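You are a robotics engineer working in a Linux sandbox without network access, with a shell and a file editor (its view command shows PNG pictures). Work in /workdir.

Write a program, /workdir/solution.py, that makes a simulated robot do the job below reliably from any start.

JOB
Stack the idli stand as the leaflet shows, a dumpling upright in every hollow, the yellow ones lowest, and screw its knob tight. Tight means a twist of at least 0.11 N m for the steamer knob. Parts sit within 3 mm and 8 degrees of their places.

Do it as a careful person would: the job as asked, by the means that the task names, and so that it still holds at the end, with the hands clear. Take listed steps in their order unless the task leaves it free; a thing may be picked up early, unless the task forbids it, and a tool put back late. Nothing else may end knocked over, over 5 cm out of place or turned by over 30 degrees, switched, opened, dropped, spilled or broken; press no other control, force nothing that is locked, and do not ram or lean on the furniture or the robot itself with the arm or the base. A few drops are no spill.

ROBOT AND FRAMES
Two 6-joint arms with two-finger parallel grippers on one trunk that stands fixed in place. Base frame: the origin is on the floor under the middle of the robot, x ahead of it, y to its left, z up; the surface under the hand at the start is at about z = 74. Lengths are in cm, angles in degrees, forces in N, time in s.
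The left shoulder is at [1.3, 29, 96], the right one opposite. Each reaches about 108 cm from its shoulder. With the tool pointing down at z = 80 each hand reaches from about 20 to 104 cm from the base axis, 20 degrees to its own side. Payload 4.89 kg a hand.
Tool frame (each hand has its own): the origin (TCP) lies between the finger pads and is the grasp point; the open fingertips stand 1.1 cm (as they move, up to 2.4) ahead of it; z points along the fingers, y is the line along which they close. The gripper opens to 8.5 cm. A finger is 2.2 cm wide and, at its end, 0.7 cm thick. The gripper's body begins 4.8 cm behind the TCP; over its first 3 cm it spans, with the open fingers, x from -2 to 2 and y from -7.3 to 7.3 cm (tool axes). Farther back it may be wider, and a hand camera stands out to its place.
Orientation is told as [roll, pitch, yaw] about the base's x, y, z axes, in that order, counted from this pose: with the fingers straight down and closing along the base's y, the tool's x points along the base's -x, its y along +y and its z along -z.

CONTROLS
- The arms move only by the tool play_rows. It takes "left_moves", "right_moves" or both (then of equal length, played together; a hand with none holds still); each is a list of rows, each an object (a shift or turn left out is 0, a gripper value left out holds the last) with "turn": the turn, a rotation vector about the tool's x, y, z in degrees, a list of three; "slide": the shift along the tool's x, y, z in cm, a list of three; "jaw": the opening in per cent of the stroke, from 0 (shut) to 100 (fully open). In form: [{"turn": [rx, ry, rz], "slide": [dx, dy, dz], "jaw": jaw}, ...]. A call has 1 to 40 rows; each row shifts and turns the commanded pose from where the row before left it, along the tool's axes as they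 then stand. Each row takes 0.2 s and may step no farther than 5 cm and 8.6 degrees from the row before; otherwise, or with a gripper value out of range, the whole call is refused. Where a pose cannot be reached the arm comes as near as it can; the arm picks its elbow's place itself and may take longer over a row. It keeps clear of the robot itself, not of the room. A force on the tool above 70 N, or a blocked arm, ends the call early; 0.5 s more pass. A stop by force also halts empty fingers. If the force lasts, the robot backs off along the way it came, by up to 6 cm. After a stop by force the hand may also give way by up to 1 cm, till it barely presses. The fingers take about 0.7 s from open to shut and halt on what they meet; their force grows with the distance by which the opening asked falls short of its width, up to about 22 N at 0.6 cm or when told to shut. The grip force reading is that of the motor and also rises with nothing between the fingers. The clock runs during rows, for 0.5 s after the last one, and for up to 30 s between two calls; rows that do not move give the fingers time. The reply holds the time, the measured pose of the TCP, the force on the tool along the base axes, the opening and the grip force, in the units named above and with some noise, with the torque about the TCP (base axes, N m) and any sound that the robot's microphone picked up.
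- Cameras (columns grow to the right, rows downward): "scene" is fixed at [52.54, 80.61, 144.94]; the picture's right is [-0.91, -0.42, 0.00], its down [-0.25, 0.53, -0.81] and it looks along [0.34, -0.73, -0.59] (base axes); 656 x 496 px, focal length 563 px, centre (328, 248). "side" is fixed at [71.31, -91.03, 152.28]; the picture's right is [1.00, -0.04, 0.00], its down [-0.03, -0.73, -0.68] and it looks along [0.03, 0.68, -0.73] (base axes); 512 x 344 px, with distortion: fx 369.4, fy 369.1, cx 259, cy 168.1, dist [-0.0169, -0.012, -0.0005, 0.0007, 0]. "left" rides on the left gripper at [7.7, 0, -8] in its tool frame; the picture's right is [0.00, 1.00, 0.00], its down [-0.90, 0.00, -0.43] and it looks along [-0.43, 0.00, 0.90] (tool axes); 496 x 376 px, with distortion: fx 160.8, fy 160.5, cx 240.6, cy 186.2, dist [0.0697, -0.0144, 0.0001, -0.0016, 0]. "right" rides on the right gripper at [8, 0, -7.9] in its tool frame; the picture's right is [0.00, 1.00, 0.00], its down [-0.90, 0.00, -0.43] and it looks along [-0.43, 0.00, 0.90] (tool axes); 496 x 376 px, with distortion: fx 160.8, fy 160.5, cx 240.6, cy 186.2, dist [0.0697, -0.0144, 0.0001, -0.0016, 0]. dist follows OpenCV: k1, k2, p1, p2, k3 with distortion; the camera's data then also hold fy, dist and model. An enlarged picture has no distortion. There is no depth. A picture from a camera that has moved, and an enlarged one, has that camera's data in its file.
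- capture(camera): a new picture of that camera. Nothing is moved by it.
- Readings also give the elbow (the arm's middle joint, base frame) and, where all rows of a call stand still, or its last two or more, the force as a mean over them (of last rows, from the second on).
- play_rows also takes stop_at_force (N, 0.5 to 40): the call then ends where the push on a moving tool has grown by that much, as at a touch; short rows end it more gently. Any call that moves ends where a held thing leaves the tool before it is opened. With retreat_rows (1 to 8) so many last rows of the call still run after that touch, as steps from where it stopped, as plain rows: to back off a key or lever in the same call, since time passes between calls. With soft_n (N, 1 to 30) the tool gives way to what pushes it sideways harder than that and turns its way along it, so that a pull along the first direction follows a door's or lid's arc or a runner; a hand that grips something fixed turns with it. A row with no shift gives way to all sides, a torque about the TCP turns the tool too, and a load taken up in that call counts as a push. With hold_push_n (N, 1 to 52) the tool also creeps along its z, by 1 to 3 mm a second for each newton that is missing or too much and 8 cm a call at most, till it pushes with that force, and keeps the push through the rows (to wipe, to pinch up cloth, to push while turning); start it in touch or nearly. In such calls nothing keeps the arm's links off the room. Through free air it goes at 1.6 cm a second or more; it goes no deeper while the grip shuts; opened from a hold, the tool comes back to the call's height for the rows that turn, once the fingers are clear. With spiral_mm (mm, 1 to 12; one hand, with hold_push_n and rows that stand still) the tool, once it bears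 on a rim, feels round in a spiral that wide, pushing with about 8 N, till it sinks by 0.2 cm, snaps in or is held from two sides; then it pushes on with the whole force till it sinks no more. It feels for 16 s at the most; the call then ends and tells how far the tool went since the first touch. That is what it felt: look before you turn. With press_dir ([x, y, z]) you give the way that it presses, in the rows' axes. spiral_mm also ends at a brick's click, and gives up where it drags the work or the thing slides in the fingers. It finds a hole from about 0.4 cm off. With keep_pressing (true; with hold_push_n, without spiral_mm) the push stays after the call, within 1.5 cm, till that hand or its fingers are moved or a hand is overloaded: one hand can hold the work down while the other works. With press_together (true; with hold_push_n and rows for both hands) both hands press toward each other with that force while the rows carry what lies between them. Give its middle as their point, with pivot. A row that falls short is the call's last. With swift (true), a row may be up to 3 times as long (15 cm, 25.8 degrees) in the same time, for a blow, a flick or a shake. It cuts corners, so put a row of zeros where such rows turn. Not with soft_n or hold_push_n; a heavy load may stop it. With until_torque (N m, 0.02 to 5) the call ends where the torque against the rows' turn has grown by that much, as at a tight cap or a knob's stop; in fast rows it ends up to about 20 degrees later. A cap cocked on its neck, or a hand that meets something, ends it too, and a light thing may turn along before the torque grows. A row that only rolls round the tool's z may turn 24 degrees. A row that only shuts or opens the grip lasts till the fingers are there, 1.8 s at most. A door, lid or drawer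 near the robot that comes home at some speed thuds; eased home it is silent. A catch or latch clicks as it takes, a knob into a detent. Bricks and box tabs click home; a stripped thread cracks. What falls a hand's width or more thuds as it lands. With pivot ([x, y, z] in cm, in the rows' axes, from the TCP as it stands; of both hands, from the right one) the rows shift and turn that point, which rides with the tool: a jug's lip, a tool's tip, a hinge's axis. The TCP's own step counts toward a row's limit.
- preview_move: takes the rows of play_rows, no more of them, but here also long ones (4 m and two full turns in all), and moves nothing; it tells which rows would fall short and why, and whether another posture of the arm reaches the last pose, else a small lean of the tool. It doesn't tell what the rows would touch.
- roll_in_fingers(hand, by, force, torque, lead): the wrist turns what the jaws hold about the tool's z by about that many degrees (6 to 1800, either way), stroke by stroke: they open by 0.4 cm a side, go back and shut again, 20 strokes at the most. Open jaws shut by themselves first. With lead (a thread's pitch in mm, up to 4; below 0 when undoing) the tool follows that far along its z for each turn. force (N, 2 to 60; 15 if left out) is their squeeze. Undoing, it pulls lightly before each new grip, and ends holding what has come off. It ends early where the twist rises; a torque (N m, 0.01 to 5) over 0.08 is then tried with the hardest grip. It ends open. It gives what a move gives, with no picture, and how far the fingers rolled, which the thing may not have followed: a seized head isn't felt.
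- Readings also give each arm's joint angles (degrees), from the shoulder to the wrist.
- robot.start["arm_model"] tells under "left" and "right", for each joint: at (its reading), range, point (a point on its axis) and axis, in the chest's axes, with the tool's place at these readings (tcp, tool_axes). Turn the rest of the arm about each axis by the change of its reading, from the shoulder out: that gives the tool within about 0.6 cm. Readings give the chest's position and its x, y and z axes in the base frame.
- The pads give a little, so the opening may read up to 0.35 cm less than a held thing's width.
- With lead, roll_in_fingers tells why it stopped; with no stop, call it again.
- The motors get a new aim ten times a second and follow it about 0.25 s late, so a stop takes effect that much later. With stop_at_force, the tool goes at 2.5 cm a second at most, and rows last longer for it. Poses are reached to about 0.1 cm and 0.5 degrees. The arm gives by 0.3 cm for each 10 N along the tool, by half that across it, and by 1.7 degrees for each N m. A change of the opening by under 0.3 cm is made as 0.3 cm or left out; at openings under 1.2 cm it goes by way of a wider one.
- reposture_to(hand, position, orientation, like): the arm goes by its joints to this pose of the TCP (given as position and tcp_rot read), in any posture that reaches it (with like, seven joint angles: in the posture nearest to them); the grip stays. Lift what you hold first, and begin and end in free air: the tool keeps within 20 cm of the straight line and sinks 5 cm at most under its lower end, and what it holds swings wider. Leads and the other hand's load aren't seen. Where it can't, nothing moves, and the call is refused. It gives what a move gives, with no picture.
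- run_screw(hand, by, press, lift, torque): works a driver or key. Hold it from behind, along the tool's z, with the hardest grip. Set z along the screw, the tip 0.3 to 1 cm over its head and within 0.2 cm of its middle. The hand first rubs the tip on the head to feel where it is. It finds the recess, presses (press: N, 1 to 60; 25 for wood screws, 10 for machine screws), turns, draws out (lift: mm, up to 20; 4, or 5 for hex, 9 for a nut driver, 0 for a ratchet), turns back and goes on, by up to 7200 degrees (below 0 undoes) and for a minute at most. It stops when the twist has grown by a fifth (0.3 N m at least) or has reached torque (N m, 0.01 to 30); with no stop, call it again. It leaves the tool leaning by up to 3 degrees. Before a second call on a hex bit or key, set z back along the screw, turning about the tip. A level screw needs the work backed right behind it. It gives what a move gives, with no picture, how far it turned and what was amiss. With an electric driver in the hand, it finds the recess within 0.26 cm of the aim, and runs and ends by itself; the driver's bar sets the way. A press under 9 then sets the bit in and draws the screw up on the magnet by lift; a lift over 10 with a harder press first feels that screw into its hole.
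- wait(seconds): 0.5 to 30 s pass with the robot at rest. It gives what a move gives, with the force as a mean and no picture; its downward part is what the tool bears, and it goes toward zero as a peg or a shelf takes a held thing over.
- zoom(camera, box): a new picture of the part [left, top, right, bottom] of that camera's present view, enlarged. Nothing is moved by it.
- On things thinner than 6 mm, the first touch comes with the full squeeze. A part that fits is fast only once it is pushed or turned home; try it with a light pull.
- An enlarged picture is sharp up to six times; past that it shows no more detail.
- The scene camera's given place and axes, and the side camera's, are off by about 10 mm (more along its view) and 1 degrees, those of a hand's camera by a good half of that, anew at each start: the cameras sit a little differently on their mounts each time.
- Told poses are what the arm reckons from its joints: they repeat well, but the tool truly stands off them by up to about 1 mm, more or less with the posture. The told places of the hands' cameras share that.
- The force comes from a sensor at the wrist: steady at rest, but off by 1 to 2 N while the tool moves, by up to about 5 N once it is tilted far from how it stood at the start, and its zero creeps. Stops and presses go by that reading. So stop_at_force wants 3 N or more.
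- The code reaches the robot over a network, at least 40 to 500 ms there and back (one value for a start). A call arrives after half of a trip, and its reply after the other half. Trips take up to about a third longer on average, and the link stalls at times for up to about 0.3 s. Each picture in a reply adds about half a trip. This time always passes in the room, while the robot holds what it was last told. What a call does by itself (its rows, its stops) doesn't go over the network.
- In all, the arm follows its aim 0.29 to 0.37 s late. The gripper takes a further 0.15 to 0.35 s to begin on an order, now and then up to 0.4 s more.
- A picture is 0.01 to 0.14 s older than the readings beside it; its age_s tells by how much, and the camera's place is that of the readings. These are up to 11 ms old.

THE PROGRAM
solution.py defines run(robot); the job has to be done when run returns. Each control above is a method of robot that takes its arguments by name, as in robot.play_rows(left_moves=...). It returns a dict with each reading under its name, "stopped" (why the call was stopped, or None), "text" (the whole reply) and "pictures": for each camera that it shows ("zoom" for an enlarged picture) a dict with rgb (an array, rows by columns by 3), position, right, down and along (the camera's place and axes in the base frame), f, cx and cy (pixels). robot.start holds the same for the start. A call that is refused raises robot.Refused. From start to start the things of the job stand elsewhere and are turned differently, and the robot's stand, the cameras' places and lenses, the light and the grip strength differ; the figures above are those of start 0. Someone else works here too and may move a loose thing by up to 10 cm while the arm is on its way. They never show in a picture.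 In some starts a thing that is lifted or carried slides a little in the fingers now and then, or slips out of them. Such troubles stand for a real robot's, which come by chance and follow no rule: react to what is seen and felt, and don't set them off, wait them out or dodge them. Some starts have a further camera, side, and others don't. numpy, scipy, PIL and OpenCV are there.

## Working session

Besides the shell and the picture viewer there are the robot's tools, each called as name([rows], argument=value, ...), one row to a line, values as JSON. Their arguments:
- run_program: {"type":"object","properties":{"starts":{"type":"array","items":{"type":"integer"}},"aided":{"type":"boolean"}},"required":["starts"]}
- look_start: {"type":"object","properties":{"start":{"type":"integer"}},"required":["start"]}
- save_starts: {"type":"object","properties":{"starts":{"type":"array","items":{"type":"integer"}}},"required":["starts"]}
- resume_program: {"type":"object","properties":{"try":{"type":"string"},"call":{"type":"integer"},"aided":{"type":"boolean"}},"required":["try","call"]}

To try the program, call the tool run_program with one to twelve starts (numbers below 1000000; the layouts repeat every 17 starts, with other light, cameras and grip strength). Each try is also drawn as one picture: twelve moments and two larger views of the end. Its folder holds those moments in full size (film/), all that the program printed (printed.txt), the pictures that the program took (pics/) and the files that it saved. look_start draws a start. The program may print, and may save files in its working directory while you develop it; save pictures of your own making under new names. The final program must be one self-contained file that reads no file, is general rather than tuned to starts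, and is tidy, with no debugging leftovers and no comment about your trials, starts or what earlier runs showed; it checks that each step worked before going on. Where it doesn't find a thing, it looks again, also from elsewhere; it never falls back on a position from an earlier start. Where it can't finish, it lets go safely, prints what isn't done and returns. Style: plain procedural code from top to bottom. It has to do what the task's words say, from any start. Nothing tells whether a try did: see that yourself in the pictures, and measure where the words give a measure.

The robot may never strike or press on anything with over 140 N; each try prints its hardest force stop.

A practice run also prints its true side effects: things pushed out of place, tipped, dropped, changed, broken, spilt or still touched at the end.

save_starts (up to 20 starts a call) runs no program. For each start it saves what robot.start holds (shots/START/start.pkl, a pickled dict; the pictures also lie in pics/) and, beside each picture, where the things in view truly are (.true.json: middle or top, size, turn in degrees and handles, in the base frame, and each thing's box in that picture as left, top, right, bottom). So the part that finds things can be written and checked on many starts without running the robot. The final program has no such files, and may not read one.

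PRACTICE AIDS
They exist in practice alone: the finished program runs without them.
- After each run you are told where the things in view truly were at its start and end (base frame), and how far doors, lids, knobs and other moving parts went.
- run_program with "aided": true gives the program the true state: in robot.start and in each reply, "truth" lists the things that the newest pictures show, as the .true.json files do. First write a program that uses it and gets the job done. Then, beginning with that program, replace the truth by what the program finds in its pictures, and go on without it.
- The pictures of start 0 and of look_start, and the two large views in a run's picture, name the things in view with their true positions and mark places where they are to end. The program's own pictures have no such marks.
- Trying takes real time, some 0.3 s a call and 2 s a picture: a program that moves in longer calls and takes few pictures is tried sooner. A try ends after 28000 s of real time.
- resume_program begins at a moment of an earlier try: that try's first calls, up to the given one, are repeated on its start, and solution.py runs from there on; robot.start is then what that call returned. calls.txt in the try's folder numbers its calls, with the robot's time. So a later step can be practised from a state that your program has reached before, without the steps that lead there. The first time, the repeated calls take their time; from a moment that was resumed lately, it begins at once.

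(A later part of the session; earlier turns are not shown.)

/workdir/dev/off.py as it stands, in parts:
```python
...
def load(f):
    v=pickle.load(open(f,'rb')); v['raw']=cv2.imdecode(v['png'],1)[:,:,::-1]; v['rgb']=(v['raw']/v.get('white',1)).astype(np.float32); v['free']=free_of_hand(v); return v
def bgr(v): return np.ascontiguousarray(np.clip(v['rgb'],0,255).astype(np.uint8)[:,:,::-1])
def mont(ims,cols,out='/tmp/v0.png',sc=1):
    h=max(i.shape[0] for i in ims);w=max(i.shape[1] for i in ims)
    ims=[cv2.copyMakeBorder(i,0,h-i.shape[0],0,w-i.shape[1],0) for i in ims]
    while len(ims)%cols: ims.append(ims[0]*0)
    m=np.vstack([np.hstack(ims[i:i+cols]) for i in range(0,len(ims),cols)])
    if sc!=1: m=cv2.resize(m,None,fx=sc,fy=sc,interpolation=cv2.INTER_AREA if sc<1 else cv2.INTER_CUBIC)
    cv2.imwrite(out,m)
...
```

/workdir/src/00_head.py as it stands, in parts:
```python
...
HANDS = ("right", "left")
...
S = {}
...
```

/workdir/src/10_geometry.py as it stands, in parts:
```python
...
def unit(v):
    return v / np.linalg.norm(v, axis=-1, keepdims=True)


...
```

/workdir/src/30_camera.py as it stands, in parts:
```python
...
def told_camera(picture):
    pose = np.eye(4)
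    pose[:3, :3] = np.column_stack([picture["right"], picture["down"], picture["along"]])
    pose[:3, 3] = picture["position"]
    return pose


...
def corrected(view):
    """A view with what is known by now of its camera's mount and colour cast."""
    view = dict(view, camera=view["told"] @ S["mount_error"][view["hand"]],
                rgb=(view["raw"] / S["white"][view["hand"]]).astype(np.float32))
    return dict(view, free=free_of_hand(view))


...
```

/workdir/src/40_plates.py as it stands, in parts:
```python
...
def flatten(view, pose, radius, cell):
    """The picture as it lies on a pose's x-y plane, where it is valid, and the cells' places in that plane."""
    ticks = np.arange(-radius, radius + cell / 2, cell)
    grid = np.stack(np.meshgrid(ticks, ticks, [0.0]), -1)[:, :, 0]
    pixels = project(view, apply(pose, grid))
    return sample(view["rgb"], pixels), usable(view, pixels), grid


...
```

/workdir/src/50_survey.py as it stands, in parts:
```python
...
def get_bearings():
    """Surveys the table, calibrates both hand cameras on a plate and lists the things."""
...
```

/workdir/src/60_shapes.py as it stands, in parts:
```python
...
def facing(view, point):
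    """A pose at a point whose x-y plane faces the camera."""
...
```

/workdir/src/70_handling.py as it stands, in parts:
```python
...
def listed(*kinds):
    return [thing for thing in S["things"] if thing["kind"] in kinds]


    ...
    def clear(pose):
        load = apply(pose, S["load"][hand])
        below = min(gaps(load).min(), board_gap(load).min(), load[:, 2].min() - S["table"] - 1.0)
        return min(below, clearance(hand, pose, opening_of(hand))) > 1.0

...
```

```bash
cd /workdir; ls runs | tail -12; grep -n "plate 2\|CHECKPOINT\|top plate" runs/050_start144/log.txt | head -60 | cut -c1-220
```

```text
049_start149
049_start150
050_start144
050_start151
050_start152
050_start153
050_start154
050_start155
050_start156
050_start157
050_start158
050_start159
3:3 c45 t89 CHECKPOINT finding_the_parts
18:19 c74 t164 CHECKPOINT room_for_the_stand
30:34 c107 t228 CHECKPOINT spacer_1
34:38 c109 t230 CHECKPOINT room_for_the_plates
50:54 c143 t294 top plate 0.80 [-0.01 -0.08 -0.02] 0.01 0.09
51:55 c143 t294 CHECKPOINT plate_1
57:64 c163 t332 top plate 0.69 [-0.11 -0.09 -0.05] 0.09 0.60
59:66 c172 t345 top plate 0.74 [-0.14 -0.2  -0.06] 0.17 0.21
61:68 c173 t345 CHECKPOINT d1p1
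67:77 c193 t383 top plate 0.71 [ 0.06 -0.03 -0.07] 0.23 0.31
69:79 c202 t396 top plate 0.77 [ 0.02  0.04 -0.09] 0.11 0.26
71:81 c203 t396 CHECKPOINT d2p1
77:90 c223 t434 top plate 0.80 [-0.1  -0.03 -0.04] 0.18 0.49
79:92 c232 t447 top plate 0.85 [ 0.04  0.02 -0.07] 0.11 0.67
81:94 c233 t447 CHECKPOINT d3p1
84:100 c291 t548 top plate 0.67 [ 0.05  0.02 -0.06] 0.11 0.38
86:102 c294 t550 top plate 0.81 [-0.05  0.01 -0.09] 0.09 0.37
88:104 c297 t553 top plate 0.82 [-0.01 -0.05 -0.07] 0.11 0.53
90:106 c300 t555 top plate 0.73 [ 0.05 -0.01 -0.03] 0.09 0.28
97:116 c322 t600 top plate 0.56 [ 0.01  0.07 -0.06] 0.24 0.09
99:118 c331 t612 top plate 0.69 [-0.02 -0.   -0.08] -0.03 0.21
101:120 c332 t612 CHECKPOINT d4p1
102:121 c333 t612 top plate 0.67 [-0.01  0.01 -0.08] -0.01 0.28
104:123 c336 t615 top plate 0.84 [-0.01 -0.   -0.06] -0.06 0.29
106:125 c339 t617 top plate 0.77 [-0.01 -0.07 -0.04] -0.08 0.48
108:127 c342 t619 top plate 0.68 [ 0.06  0.04 -0.09] -0.02 0.30
110:129 c343 t619 CHECKPOINT full1
126:148 c388 t706 CHECKPOINT spacer_2
130:152 c399 t727 FAILED plate 2 the left hand was stopped in row 5 (left hand): the held thing left the tool; the commanded pose is now the measured one 
133:155 c427 t772 top plate 0.44 [ 0.1   0.02 -0.39] 16.15 2.35
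134:156 c427 t772 CHECKPOINT plate_2
141:166 c450 t826 top plate 0.25 [-0.31  0.31 -0.5 ] 20.97 1.98
144:169 c453 t826 top plate 0.23 [-0.56  0.08  0.15] 13.51 6.27
147:172 c455 t826 FAILED dumplings of plate 2 the plate on the stand is not seen 
151:176 c486 t883 top plate 0.39 [ 0.44 -0.25 -0.7 ] 16.80 0.69
154:179 c489 t883 top plate 0.35 [ 0.32 -0.22 -0.58] 15.33 2.73
157:182 c491 t883 FAILED dumplings of plate 2 the plate on the stand is not seen 
159:184 c517 t930 top plate 0.36 [ 0.41 -0.24 -0.65] 17.11 1.25
162:187 c520 t930 top plate 0.38 [ 0.32 -0.29 -0.63] 17.05 3.12
165:190 c522 t930 FAILED dumplings of plate 2 the plate on the stand is not seen 
167:192 c548 t978 top plate 0.36 [ 0.35 -0.28 -0.64] 17.97 2.09
170:195 c551 t978 top plate 0.36 [ 0.39 -0.31 -0.67] 17.50 2.13
173:198 c553 t978 FAILED dumplings of plate 2 the plate on the stand is not seen 
175:200 c579 t1026 top plate 0.35 [ 0.28 -0.3  -0.59] 13.67 4.47
178:203 c582 t1026 top plate 0.33 [ 0.18 -0.38 -0.25] 12.37 7.58
181:206 c584 t1026 FAILED dumplings of plate 2 the plate on the stand is not seen 
183:208 c610 t1073 top plate 0.37 [ 0.36 -0.31 -0.7 ] 17.11 3.08
186:211 c613 t1073 top plate 0.37 [ 0.38 -0.3  -0.67] 17.26 1.87
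189:214 c615 t1073 FAILED dumplings of plate 2 the plate on the stand is not seen 
191:216 c641 t1121 top plate 0.35 [ 0.37 -0.28 -0.71] 17.97 1.53
194:219 c644 t1121 top plate 0.36 [ 0.41 -0.28 -0.71] 17.51 1.49
197:222 c646 t1121 FAILED dumplings of plate 2 the plate on the stand is not seen 
199:224 c672 t1168 top plate 0.35 [ 0.38 -0.28 -0.66] 17.34 2.01
202:227 c675 t1168 top plate 0.36 [ 0.38 -0.27 -0.7 ] 17.48 2.08
205:230 c677 t1168 FAILED dumplings of plate 2 the plate on the stand is not seen 
207:232 c703 t1215 top plate 0.37 [ 0.37 -0.24 -0.65] 17.60 1.37
210:235 c706 t1215 top plate 0.36 [ 0.39 -0.24 -0.63] 17.30 0.93
213:238 c708 t1215 FAILED dumplings of plate 2 the plate on the stand is not seen 
215:240 c734 t1263 top plate 0.35 [ 0.29 -0.24 -0.55] 15.45 3.35
218:243 c737 t1263 top plate 0.34 [ 0.28 -0.25 -0.56] 15.24 3.61
```

View /workdir/runs/050_start144/film.png

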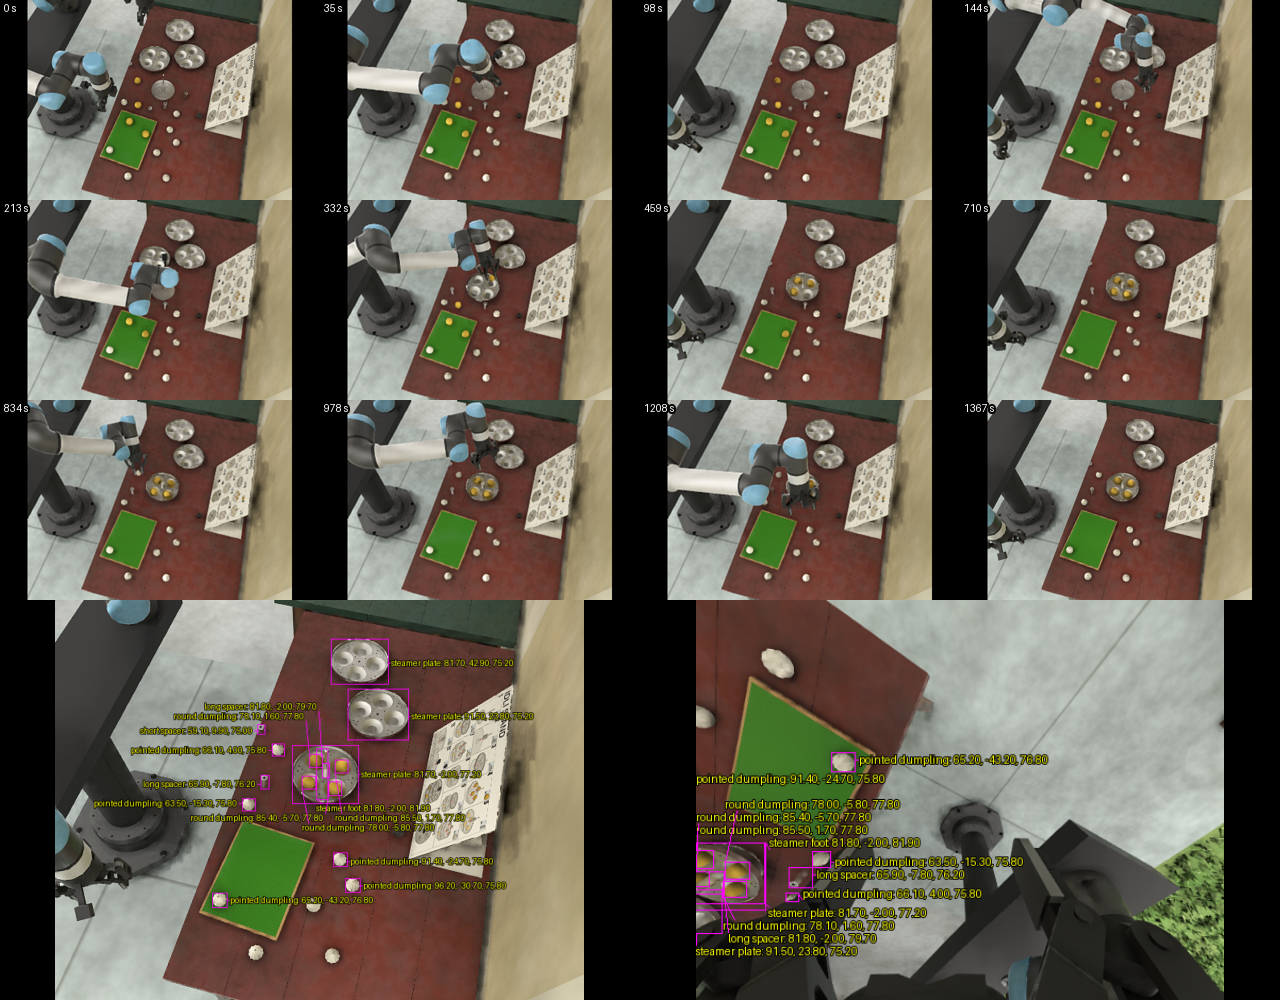

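```bash
cd /workdir; cat dev/off.py; sed -n 127,136p runs/050_start144/log.txt | cut -c1-260; echo; echo "first 'top plate' before each plate checkpoint:"; for d in runs/04[5-9]_* runs/050_*; do grep -B1 "CHECKPOINT plate_" $d/log.txt | grep "top plate" | awk -v d=$d '{printf "%s ", $6}'; done; echo
```

```text
import glob,pickle,sys,json,os
_src=''.join(open(f).read() for f in sorted(glob.glob('/workdir/src/*.py')))
exec(compile(_src,'src','exec'))
drift=checkpoint=trace=save_quiet=lambda *a:None
np.set_printoptions(precision=2,suppress=True,linewidth=200)
S.update(table=74.0,things=[],tiers=[],stack=1.2,load={h:np.zeros((0,3)) for h in HANDS},shoulder={'left':np.array([1.3,29,96]),'right':np.array([1.3,-29,96])})
def load(f):
    v=pickle.load(open(f,'rb')); v['raw']=cv2.imdecode(v['png'],1)[:,:,::-1]; v['rgb']=(v['raw']/v.get('white',1)).astype(np.float32); v['free']=free_of_hand(v); return v
def bgr(v): return np.ascontiguousarray(np.clip(v['rgb'],0,255).astype(np.uint8)[:,:,::-1])
def mont(ims,cols,out='/tmp/v0.png',sc=1):
    h=max(i.shape[0] for i in ims);w=max(i.shape[1] for i in ims)
    ims=[cv2.copyMakeBorder(i,0,h-i.shape[0],0,w-i.shape[1],0) for i in ims]
    while len(ims)%cols: ims.append(ims[0]*0)
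    m=np.vstack([np.hstack(ims[i:i+cols]) for i in range(0,len(ims),cols)])
    if sc!=1: m=cv2.resize(m,None,fx=sc,fy=sc,interpolation=cv2.INTER_AREA if sc<1 else cv2.INTER_CUBIC)
    cv2.imwrite(out,m)
def lastrun(): return sorted(glob.glob('/workdir/runs/*'),key=os.path.getmtime)[-1]
STARTS=(17,18,19,20,21,22,23,24,27,28,29,30)
def cload(st,name):
    v=load('/workdir/runs/009_start%d/%s.pkl'%(st,name)); err,w=pickle.load(open('/workdir/dev/cal.pkl','rb'))[st,v['hand']]
    v['camera']=v['told']@err; v['rgb']=v['rgb']/w.astype(np.float32); v['free']=free_of_hand(v); return v
def truth(st): return pickle.load(open('/workdir/runs/009_start%d/truth.pkl'%st,'rb'))
149 c393 t717 plate [92.05 23.88 75.51] 39.58 -0.02
150 c395 t720 before grip [ 0.02 -0.1   0.02]
151 c399 t725 REPLY play_rows stopped in row 5 (left hand): the held thing left the tool; the comman [] [(8.53, 0.2, [-0.4, 0.5, 0.2]), (0.0, 20.3, [1.1, -0.5, 0.2])]
152 c399 t727 FAILED plate 2 the left hand was stopped in row 5 (left hand): the held thing left the tool; the commanded pose is now the measured one 
153 c402 t730 lost 
154 c425 t768 stock [('fo', [82, -2]), ('pl', [82, 43]), ('sp', [59, 10]), ('st', [96, -49]), ('kn', [105, -13]), ('st', [78, -53]), ('st', [64, -43]), ('st', [87, -38]), ('st', [92, -25]), ('st', [97, -31]), ('po', [93, -15]), ('st', [64, -15]), ('po', [91, -
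155 c427 t772 top plate 0.44 [ 0.1   0.02 -0.39] 16.15 2.35
156 c427 t772 CHECKPOINT plate_2
157 c433 t783 spoilt 195 0
161 c437 t791 fit pointed 0.028 0.25 [ 92.76 -15.    75.33] 0.02 [(0.033, 38)]

first 'top plate' before each plate checkpoint:
0.84 0.82 0.82 0.82 0.78 0.83 0.81 0.82 0.80 0.80 0.76 0.81 0.81 0.82 0.85 0.86 0.85 0.80 0.82 0.78 0.77 0.81 0.81 0.80 0.80 0.80 0.79 0.79 0.79 0.78 0.81 0.82 0.76 0.78 0.78 0.79 0.80 0.79 0.81 0.81 0.80 0.78 0.80 0.81 0.79 0.80 0.83 0.84 0.83 0.84 0.80 0.81 0.78 0.81 0.83 0.81 0.78 0.78 0.78 0.79 0.82 0.80 0.80 0.44 0.84 0.82 0.81 0.77 0.79 0.78 0.80 0.80 0.79 0.80 0.80 0.79 0.80 0.80 0.81 0.80 0.80 0.78 0.82 0.84 0.84 0.82 0.83 0.84 0.79 0.80 0.78 
```

```bash
cd /workdir; grep "stock" runs/050_start144/log.txt | cut -c1-700 | head -4; ls runs/050_start144 | head -30; ls runs/050_start144/pics | wc -l; cat > /tmp/a.py <<'EOF'
exec(open('/workdir/dev/off.py').read())
d='/workdir/runs/050_start144/'
ims=[bgr(load(f)) for f in [glob.glob(d+'v%03d*'%n)[0] for n in (54,155,153,158)]]
mont(ims,2)
EOF
python3 /tmp/a.py
```

```text
99 c289 t544 stock [('fo', [82, -2]), ('pl', [92, 24]), ('pl', [82, 43]), ('sp', [85, -12]), ('sp', [59, 10]), ('st', [97, -49]), ('kn', [105, -13]), ('st', [79, -53]), ('st', [66, -42]), ('st', [89, -38]), ('st', [92, -26]), ('st', [97, -31]), ('po', [93, -15]), ('sp', [67, -8]), ('st', [63, -17]), ('st', [92, -14]), ('ro', [80, -31]), ('st', [77, -54]), ('st', [113, -20]), ('st', [117, -12]), ('sp', [117, -10]), ('sp', [88, -12]), ('po', [63, -15]), ('st', [117, -9]), ('po', [91, -25]), ('st', [94, -32])]
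154 c425 t768 stock [('fo', [82, -2]), ('pl', [82, 43]), ('sp', [59, 10]), ('st', [96, -49]), ('kn', [105, -13]), ('st', [78, -53]), ('st', [64, -43]), ('st', [87, -38]), ('st', [92, -25]), ('st', [97, -31]), ('po', [93, -15]), ('st', [64, -15]), ('po', [91, -25]), ('po', [96, -30]), ('pl', [92, 24]), ('po', [88, -38]), ('po', [95, -49]), ('sp', [67, -8]), ('st', [93, -16]), ('po', [110, -18]), ('st', [89, -24])]
175 c484 t879 stock [('fo', [82, -2]), ('pl', [82, 43]), ('sp', [59, 10]), ('st', [97, -49]), ('kn', [105, -13]), ('st', [78, -53]), ('st', [88, -37]), ('st', [93, -24]), ('st', [97, -30]), ('st', [64, -14]), ('po', [96, -31]), ('pl', [92, 24]), ('sp', [67, -8]), ('st', [109, -16]), ('po', [66, 4]), ('po', [65, -43]), ('st', [109, -19]), ('st', [66, 3]), ('st', [112, -20]), ('st', [117, -12]), ('sp', [118, -10]), ('st', [118, -9]), ('st', [115, -19])]
183 c515 t926 stock [('fo', [82, -2]), ('pl', [82, 43]), ('sp', [59, 10]), ('st', [97, -49]), ('kn', [105, -13]), ('st', [78, -53]), ('st', [88, -38]), ('st', [97, -32]), ('st', [64, -14]), ('pl', [92, 24]), ('sp', [67, -8]), ('st', [109, -17]), ('po', [66, 4]), ('po', [65, -43]), ('st', [109, -19]), ('sp', [118, -10]), ('st', [118, -9]), ('po', [91, -25]), ('st', [109, -10]), ('st', [109, -7]), ('st', [109, -4]), ('st', [65, -44]), ('po', [88, -39]), ('st', [94, -50])]
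calls.txt
drift.txt
film
film.png
log.txt
pics
printed.txt
solution.py
state_d1p1.pkl
state_d2p1.pkl
state_d3p1.pkl
state_d4p1.pkl
state_finding_the_parts.pkl
state_full1.pkl
state_plate_1.pkl
state_plate_2.pkl
state_room_for_the_plates.pkl
state_room_for_the_stand.pkl
state_spacer_1.pkl
state_spacer_2.pkl
v005_stand.pkl
v008_stand.pkl
v010_rests.pkl
v011_rests.pkl
v012_sight.pkl
v015_put_down.pkl
v017_stand.pkl
v020_rests.pkl
v021_rests.pkl
v022_rests.pkl
726
```

View /tmp/v0.png

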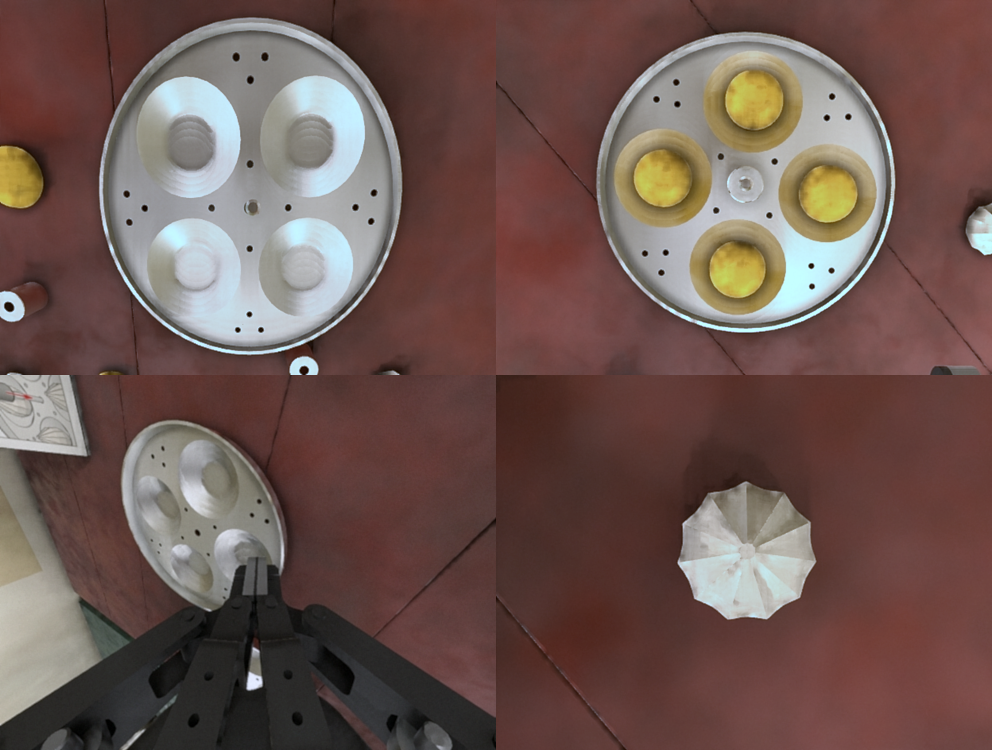

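```bash
cd /workdir; cat > /tmp/a.py <<'EOF'
exec(open('/workdir/dev/off.py').read())
for d in sorted(glob.glob('/workdir/runs/04[569]_*')+glob.glob('/workdir/runs/050_*')):
    R={h:[] for h in HANDS}; T={h:[] for h in HANDS}; W={}
    for f in sorted(glob.glob(d+'/v*exam_pointed.pkl')):
        v=load(f); g=v['args'][0]
        if -unit(g-v['camera'][:3,3])[2]<0.9: continue
        rgb,valid,grid=flatten(v,facing(v,g),3.3,0.05)
        sm=cv2.GaussianBlur(rgb,(0,0),1.6)+2; red,warm=np.log(sm[...,0]/sm[...,1]),np.log(sm[...,1]/sm[...,2])
        out=np.linalg.norm(grid,axis=-1)
        m=(out<1.1); R[v['hand']].append(np.c_[red[m],warm[m]]); W[v['hand']]=v['white']
        m=(out>2.7)&(out<3.2)&(red>0.0); T[v['hand']].append(np.c_[red[m],warm[m]])
    for h in HANDS:
        if R[h]:
            a=np.vstack(R[h]); t=np.vstack(T[h])
            print(d[-3:],h[0],len(R[h]),'red',np.percentile(a[:,0],[2,50,95]),'warm',np.percentile(a[:,1],[2,50,95]),'table red',np.percentile(t[:,0],[1,50]),'warm',np.percentile(t[:,1],[50]),W[h])
EOF
python3 /tmp/a.py
```

```text
114 r 8 red [-0.02  0.    0.03] warm [-0.02  0.01  0.07] table red [0.22 0.47] warm [0.04] [1.08 1.   0.88]
114 l 1 red [0.   0.02 0.04] warm [0.01 0.03 0.08] table red [0.4 0.5] warm [0.06] [1.05 1.   0.9 ]
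116 r 20 red [0.   0.03 0.05] warm [0.01 0.04 0.12] table red [0.26 0.44] warm [0.03] [0.99 1.   0.91]
118 r 12 red [0.01 0.02 0.05] warm [-0.02  0.02  0.1 ] table red [0.23 0.43] warm [0.02] [0.99 1.   0.93]
121 r 8 red [0.01 0.02 0.05] warm [-0.    0.04  0.12] table red [0.22 0.48] warm [0.05] [1.01 1.   0.94]
126 r 9 red [-0.01  0.02  0.04] warm [-0.05  0.03  0.1 ] table red [0.18 0.48] warm [0.04] [1.01 1.   0.95]
126 l 1 red [0.02 0.02 0.04] warm [0.01 0.03 0.08] table red [0.36 0.45] warm [0.03] [0.92 1.   1.03]
119 r 11 red [-0.02  0.01  0.04] warm [-0.05  0.01  0.09] table red [0.33 0.47] warm [0.03] [1.02 1.   0.94]
120 r 8 red [0.01 0.03 0.05] warm [0.   0.04 0.11] table red [0.24 0.45] warm [0.03] [0.95 1.   1.01]
122 r 8 red [0.01 0.02 0.05] warm [0.01 0.03 0.1 ] table red [0.24 0.5 ] warm [0.04] [0.98 1.   0.94]
125 r 9 red [-0.    0.01  0.04] warm [0.   0.03 0.09] table red [0.17 0.46] warm [0.03] [1.02 1.   0.93]
129 r 8 red [0.   0.02 0.05] warm [0.   0.03 0.11] table red [0.34 0.49] warm [0.05] [1.03 1.   0.91]
129 l 3 red [0.01 0.02 0.04] warm [0.01 0.03 0.07] table red [0.39 0.47] warm [0.05] [1.02 1.   0.92]
132 r 10 red [0.01 0.02 0.04] warm [-0.    0.03  0.09] table red [0.22 0.46] warm [0.03] [1.01 1.   0.93]
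133 r 24 red [-0.    0.01  0.03] warm [-0.01  0.02  0.07] table red [0.04 0.45] warm [0.05] [1.05 1.   0.9 ]
133 l 3 red [0.01 0.02 0.05] warm [0.   0.03 0.11] table red [0.42 0.51] warm [0.06] [1.05 1.   0.9 ]
134 r 8 red [-0.01  0.01  0.04] warm [-0.02  0.02  0.09] table red [0.23 0.46] warm [0.04] [1.03 1.   0.89]
140 r 8 red [0.   0.02 0.04] warm [0.   0.03 0.1 ] table red [0.27 0.46] warm [0.04] [1.   1.   0.92]
140 l 1 red [0.01 0.02 0.04] warm [0.01 0.03 0.08] table red [0.38 0.48] warm [0.04] [0.97 1.   0.95]
141 r 10 red [-0.01  0.01  0.04] warm [-0.    0.02  0.08] table red [0.21 0.46] warm [0.03] [1.04 1.   0.9 ]
145 r 8 red [-0.02  0.02  0.04] warm [-0.01  0.03  0.1 ] table red [0.23 0.44] warm [0.04] [1.04 1.   0.9 ]
147 r 9 red [-0.    0.01  0.04] warm [-0.    0.02  0.09] table red [0.21 0.44] warm [0.04] [1.04 1.   0.87]
148 r 8 red [0.   0.01 0.04] warm [0.   0.02 0.08] table red [0.22 0.47] warm [0.05] [0.98 1.   0.91]
148 l 1 red [0.01 0.02 0.04] warm [0.01 0.03 0.09] table red [0.4 0.5] warm [0.06] [0.98 1.   0.93]
149 r 8 red [0.   0.02 0.04] warm [-0.01  0.03  0.09] table red [0.38 0.47] warm [0.03] [1.   1.   0.93]
150 r 8 red [-0.01  0.01  0.05] warm [0.   0.03 0.11] table red [0.2  0.46] warm [0.05] [1.04 1.   0.9 ]
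150 l 1 red [0.01 0.03 0.05] warm [0.02 0.04 0.1 ] table red [0.39 0.46] warm [0.05] [0.99 1.   0.95]
144 r 1 red [-0.09 -0.02  0.05] warm [-0.01  0.02  0.11] table red [0.43 0.47] warm [0.08] [1.28 1.   0.78]
151 r 8 red [-0.02  0.01  0.04] warm [-0.02  0.02  0.08] table red [0.23 0.47] warm [0.03] [1.04 1.   0.93]
152 r 8 red [0.01 0.02 0.04] warm [-0.01  0.03  0.09] table red [0.22 0.43] warm [0.02] [0.98 1.   0.96]
153 r 10 red [-0.02  0.01  0.04] warm [-0.05  0.    0.08] table red [0.33 0.46] warm [0.03] [1.02 1.   0.88]
154 r 10 red [-0.    0.01  0.04] warm [0.01 0.03 0.09] table red [0.24 0.45] warm [0.05] [1.06 1.   0.91]
155 r 8 red [-0.    0.01  0.04] warm [-0.01  0.02  0.09] table red [0.21 0.44] warm [0.02] [1.01 1.   0.91]
156 r 9 red [0.01 0.02 0.05] warm [-0.01  0.03  0.1 ] table red [0.24 0.49] warm [0.04] [0.98 1.   0.95]
157 r 8 red [0.01 0.02 0.05] warm [-0.    0.03  0.11] table red [0.25 0.45] warm [0.01] [0.96 1.   1.  ]
157 l 1 red [0.01 0.02 0.04] warm [-0.01  0.02  0.07] table red [0.36 0.45] warm [0.02] [1.   1.   0.98]
158 r 9 red [-0.05  0.01  0.03] warm [-0.03  0.01  0.07] table red [0.19 0.46] warm [0.03] [1.06 1.   0.88]
159 r 9 red [0.01 0.02 0.04] warm [0.   0.03 0.09] table red [0.18 0.45] warm [0.03] [0.97 1.   0.99]
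```

```bash
cd /workdir; ls runs/050_start144/pics | head -12; cat > /tmp/a.py <<'EOF'
exec(open('/workdir/dev/off.py').read())
d='/workdir/runs/050_start144/'
fs=sorted(glob.glob(d+'pics/*zoom*.png'))
ims=[cv2.imread(f) for f in [fs[0],fs[4],fs[5],fs[8],fs[10],fs[17]]]
mont(ims,3,sc=0.8)
v=load(glob.glob(d+'v155*')[0]); raw=v['raw'].reshape(-1,3).astype(float)
m=(raw[:,2]>90)
for lo in range(100,256,15):
    k=m&(raw[:,1]>=lo)&(raw[:,1]<lo+15)&(raw[:,2]>0.6*raw[:,1])
    if k.sum(): print(lo,k.sum(),np.median(raw[k],0),np.median(raw[k]/raw[k][:,1:2],0))
EOF
python3 /tmp/a.py
```

```text
000_left.json
000_left.png
000_right.json
000_right.png
000_scene.json
000_scene.png
000_side.json
000_side.png
003_zoom.json
003_zoom.png
006_zoom.json
006_zoom.png
100 5 [150. 113.  91.] [1.34 1.   0.81]
115 1430 [164. 125.  94.] [1.31 1.   0.76]
130 3427 [182. 138. 105.] [1.32 1.   0.75]
145 7110 [198. 152. 116.] [1.3  1.   0.77]
160 6650 [218. 167. 128.] [1.29 1.   0.77]
175 8268 [234. 182. 143.] [1.28 1.   0.79]
190 4853 [249. 196. 156.] [1.27 1.   0.79]
205 1390 [255. 210. 168.] [1.21 1.   0.8 ]
220 1508 [255. 228. 185.] [1.11 1.   0.81]
235 2324 [255. 242. 197.] [1.05 1.   0.81]
250 1621 [255. 254. 210.] [1.   1.   0.83]
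```

View /tmp/v0.png

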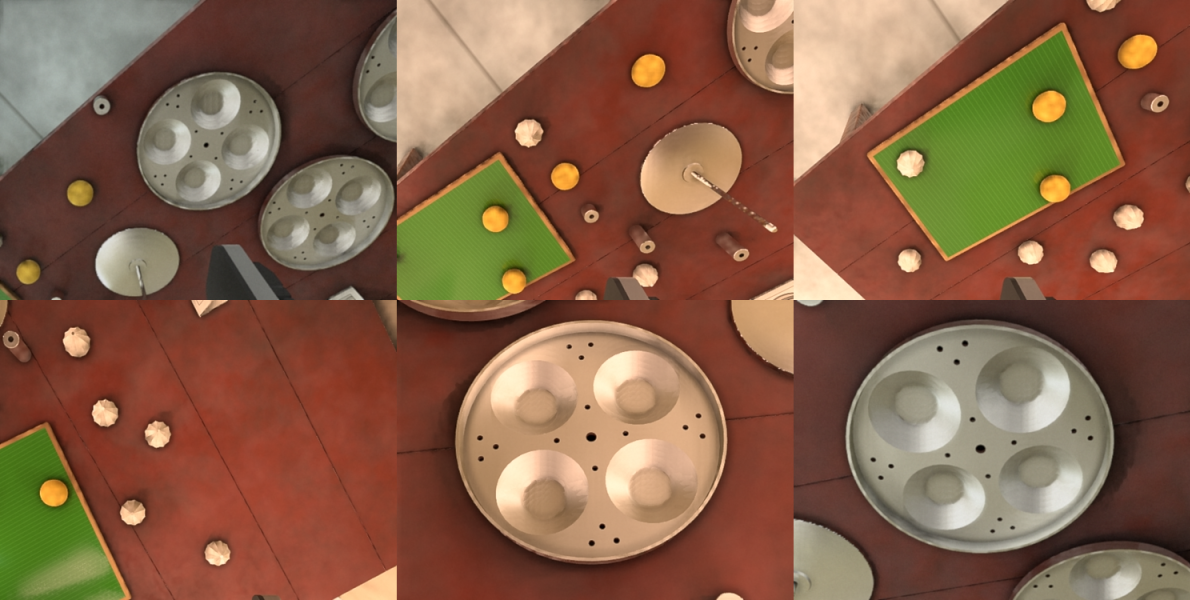

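```bash
cd /workdir; ls dev; cat runs/050_start144/pics/003_zoom.json | head -c 900; echo; sed -n 1,48p runs/050_start144/calls.txt | cut -c1-90 | grep -n zoom | head -30; python3 - <<'EOF'
import pickle,glob,numpy as np
np.set_printoptions(precision=2,suppress=True)
out=[]
for f in sorted(glob.glob('/workdir/runs/*/state_finding_the_parts.pkl')):
    st,_=pickle.load(open(f,'rb'))
    for h in st['white']:
        w=st['white'][h]
        if abs(np.log(w)).max()>0.13: print(f.split('/')[3],h,w)
EOF
```

```text
ba.py
base.py
build.sh
cal.pkl
dbg.py
e1.py
e2.py
e3.py
e4.py
e5.py
full.py
g1.py
g2.py
g3.py
g4.py
g5.py
g6.py
g7.py
g8.py
k1.py
k2.py
k3.py
k4.py
mk.sh
mkcal.py
off.py
ol.py
r1.py
r2.py
r3.py
s1.py
s2.py
show.py
strip.py
sub.py
sum.sh
t1.py
t2.py
t3.py
t4.py
t5.py
{"position": [50.01, 13.98, 119.99], "right": [0.6428, 0.766, 0.0058], "down": [0.6895, -0.5817, 0.4317], "along": [0.334, -0.2735, -0.902], "f": 441.6, "cx": 109.9, "cy": 245.0, "age_s": 0.042}
3:3 5.0 s zoom
5:5 7.8 s zoom
7:7 11.0 s zoom
9:9 13.9 s zoom
12:12 21.3 s zoom
14:14 24.0 s zoom
16:16 26.6 s zoom
18:18 30.2 s zoom
20:20 32.9 s zoom
22:22 35.5 s zoom
24:24 46.1 s zoom
26:26 49.7 s zoom
28:28 53.2 s zoom
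30:30 56.5 s zoom
32:32 60.1 s zoom
35:35 73.4 s zoom
37:37 76.9 s zoom
39:39 80.2 s zoom
41:41 82.3 s zoom
43:43 85.7 s zoom
45:45 89.2 s zoom
48:48 102.4 s zoom
035_start31 right [1.05 1.   0.87]
035_start57 right [1.16 1.   0.86]
038_start35 left [0.88 1.   1.  ]
049_start144 right [1.28 1.   0.78]
049_start147 right [1.04 1.   0.87]
050_start144 right [1.28 1.   0.78]
```

```bash
cd /workdir; cat > dev/replay.py <<'EOF'
exec(open('/workdir/dev/off.py').read())
def recorded(d):
    st,calls=pickle.load(open(d+'/state_finding_the_parts.pkl','rb'))
    rows=[l.split() for l in open(d+'/calls.txt') if 'zoom' in l]
    rows=[(int(r[0]),float(r[1])) for r in rows if int(r[0])<=calls]
    vs=[]
    for n,t in rows:
        j=json.load(open(d+'/pics/%03d_zoom.json'%n)); raw=cv2.imread(d+'/pics/%03d_zoom.png'%n)[:,:,::-1]
        vs.append({'raw':raw,'told':told_camera(j),'f':np.array([j['f'],j.get('fy',j['f'])]),'centre':np.array([j['cx'],j['cy']]),'opening':8.53,'t':t})
    sv=[v for v in vs[:10]]; cal=vs[10:]
    for v in sv: v['hand']='left' if v['told'][1,3]>2 else 'right'
    k=1+np.argmax(np.diff([v['t'] for v in cal]))
    for i,v in enumerate(cal): v['hand']='right' if i<k else 'left'
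    for v in vs: v['tool']=v['told']@np.linalg.inv(st['mount'][v['hand']])
    return st,sv,cal
def replay(d,gain=None):
    global survey_views,go_and_see
    st,sv,cal=recorded(d)
    if gain is not None:
        for v in sv+cal: v['raw']=np.clip(v['raw']*np.array(gain),0,255).astype(np.uint8)
    S.clear(); S.update(table=74.0,things=[],tiers=[],stack=1.2,shoulder=st['shoulder'],mount=st['mount'],aim=st['aim'],load=st['load'],
        mount_error={h:np.eye(4) for h in HANDS},white={h:np.ones(3) for h in HANDS})
    q={h:[v for v in cal if v['hand']==h] for h in HANDS}
    survey_views=lambda shift=(0,0): [corrected(v) for v in sv]
    go_and_see=lambda hand,*a,**k: corrected(q[hand].pop(0)) if q[hand] else None
    try: get_bearings()
    except Failed as e: return st,str(e)
    cnt={k:len(listed(k)) for k in ('plate','round','pointed','spacer','knob','stray')}
    return st,' '.join('%s%d'%(k[:2],n) for k,n in cnt.items())
EOF
cp -r src /tmp/src_bak_050b
cat > /tmp/a.py <<'EOF'
exec(open('/workdir/dev/replay.py').read())
for d in sorted(glob.glob('/workdir/runs/050_*'))[:3]:
    for g in ([None] if '144' in d else [None,(1.3,1,.75),(.75,1,1.3),(.55,.55,.55),(1.5,1.5,1.5)]):
        st,r=replay(d,g); print(d[-3:],g,r,[S['white'][h]/st['white'][h] for h in HANDS],flush=True)
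EOF
time python3 /tmp/a.py
```

```text
Traceback (most recent call last):
  File "/tmp/a.py", line 4, in <module>
    st,r=replay(d,g); print(d[-3:],g,r,[S['white'][h]/st['white'][h] for h in HANDS],flush=True)
         ~~~~~~^^^^^
  File "<string>", line 18, in replay
  File "<string>", line 8, in recorded
FileNotFoundError: [Errno 2] No such file or directory: '/workdir/runs/050_start144/pics/005_zoom.json'

real	0m0.321s
user	0m0.485s
sys	0m0.040s
```

```bash
cd /workdir; ls runs/050_start144/pics | grep png | head -30 | tr '\n' ' '; python3 - <<'EOF'
s=open('/workdir/dev/replay.py').read()
s=s.replace('''    for n,t in rows:
        j=json.load(open(d+'/pics/%03d_zoom.json'%n)); raw=cv2.imread(d+'/pics/%03d_zoom.png'%n)[:,:,::-1]
''','''    for (n,t),f in zip(rows,sorted(glob.glob(d+'/pics/*_zoom.png'),key=lambda f:int(os.path.basename(f).split('_')[0]))):
        j=json.load(open(f[:-3]+'json')); raw=cv2.imread(f)[:,:,::-1]
''')
open('/workdir/dev/replay.py','w').write(s)
EOF
time python3 /tmp/a.py
```

```text
000_left.png 000_right.png 000_scene.png 000_side.png 003_zoom.png 006_zoom.png 009_zoom.png 011_zoom.png 015_zoom.png 018_zoom.png 020_zoom.png 023_zoom.png 025_zoom.png 028_zoom.png 031_zoom.png 033_zoom.png 036_zoom.png 038_zoom.png 041_zoom.png 046_zoom.png 048_zoom.png 051_zoom.png 053_zoom.png 056_zoom.png 058_zoom.png 062_zoom.png 065_zoom.png 067_zoom.png 069_zoom.png 072_zoom.png 144 None pl3 ro4 po6 sp4 kn1 st5 [array([1., 1., 1.]), array([1., 1., 1.])]
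151 None pl3 ro4 po8 sp4 kn1 st0 [array([1., 1., 1.]), array([1., 1., 1.])]
151 (1.3, 1, 0.75) the foot or the plates were not found [array([0.96, 1.  , 1.07]), array([0.97, 1.  , 1.04])]
151 (0.75, 1, 1.3) the foot or the plates were not found [array([1.11, 1.  , 1.24]), array([0.75, 1.  , 1.29])]
151 (0.55, 0.55, 0.55) pl3 ro4 po8 sp4 kn1 st0 [array([0.99, 1.  , 1.04]), array([0.99, 1.  , 1.03])]
151 (1.5, 1.5, 1.5) pl3 ro4 po8 sp4 kn1 st0 [array([1.01, 1.  , 0.97]), array([1.01, 1.  , 0.97])]
152 None pl3 ro4 po8 sp4 kn1 st0 [array([1., 1., 1.]), array([1., 1., 1.])]
152 (1.3, 1, 0.75) the foot or the plates were not found [array([1.02, 1.  , 1.04]), array([1.3 , 1.  , 0.75])]
152 (0.75, 1, 1.3) the foot or the plates were not found [array([0.91, 1.  , 0.95]), array([0.76, 1.  , 1.18])]
152 (0.55, 0.55, 0.55) pl3 ro4 po8 sp4 kn1 st0 [array([0.99, 1.  , 1.06]), array([1.  , 1.  , 1.03])]
152 (1.5, 1.5, 1.5) pl3 ro4 po8 sp4 kn1 st0 [array([1.01, 1.  , 0.98]), array([1.  , 1.  , 0.99])]
real	0m48.900s
user	0m51.705s
sys	0m1.274s
```

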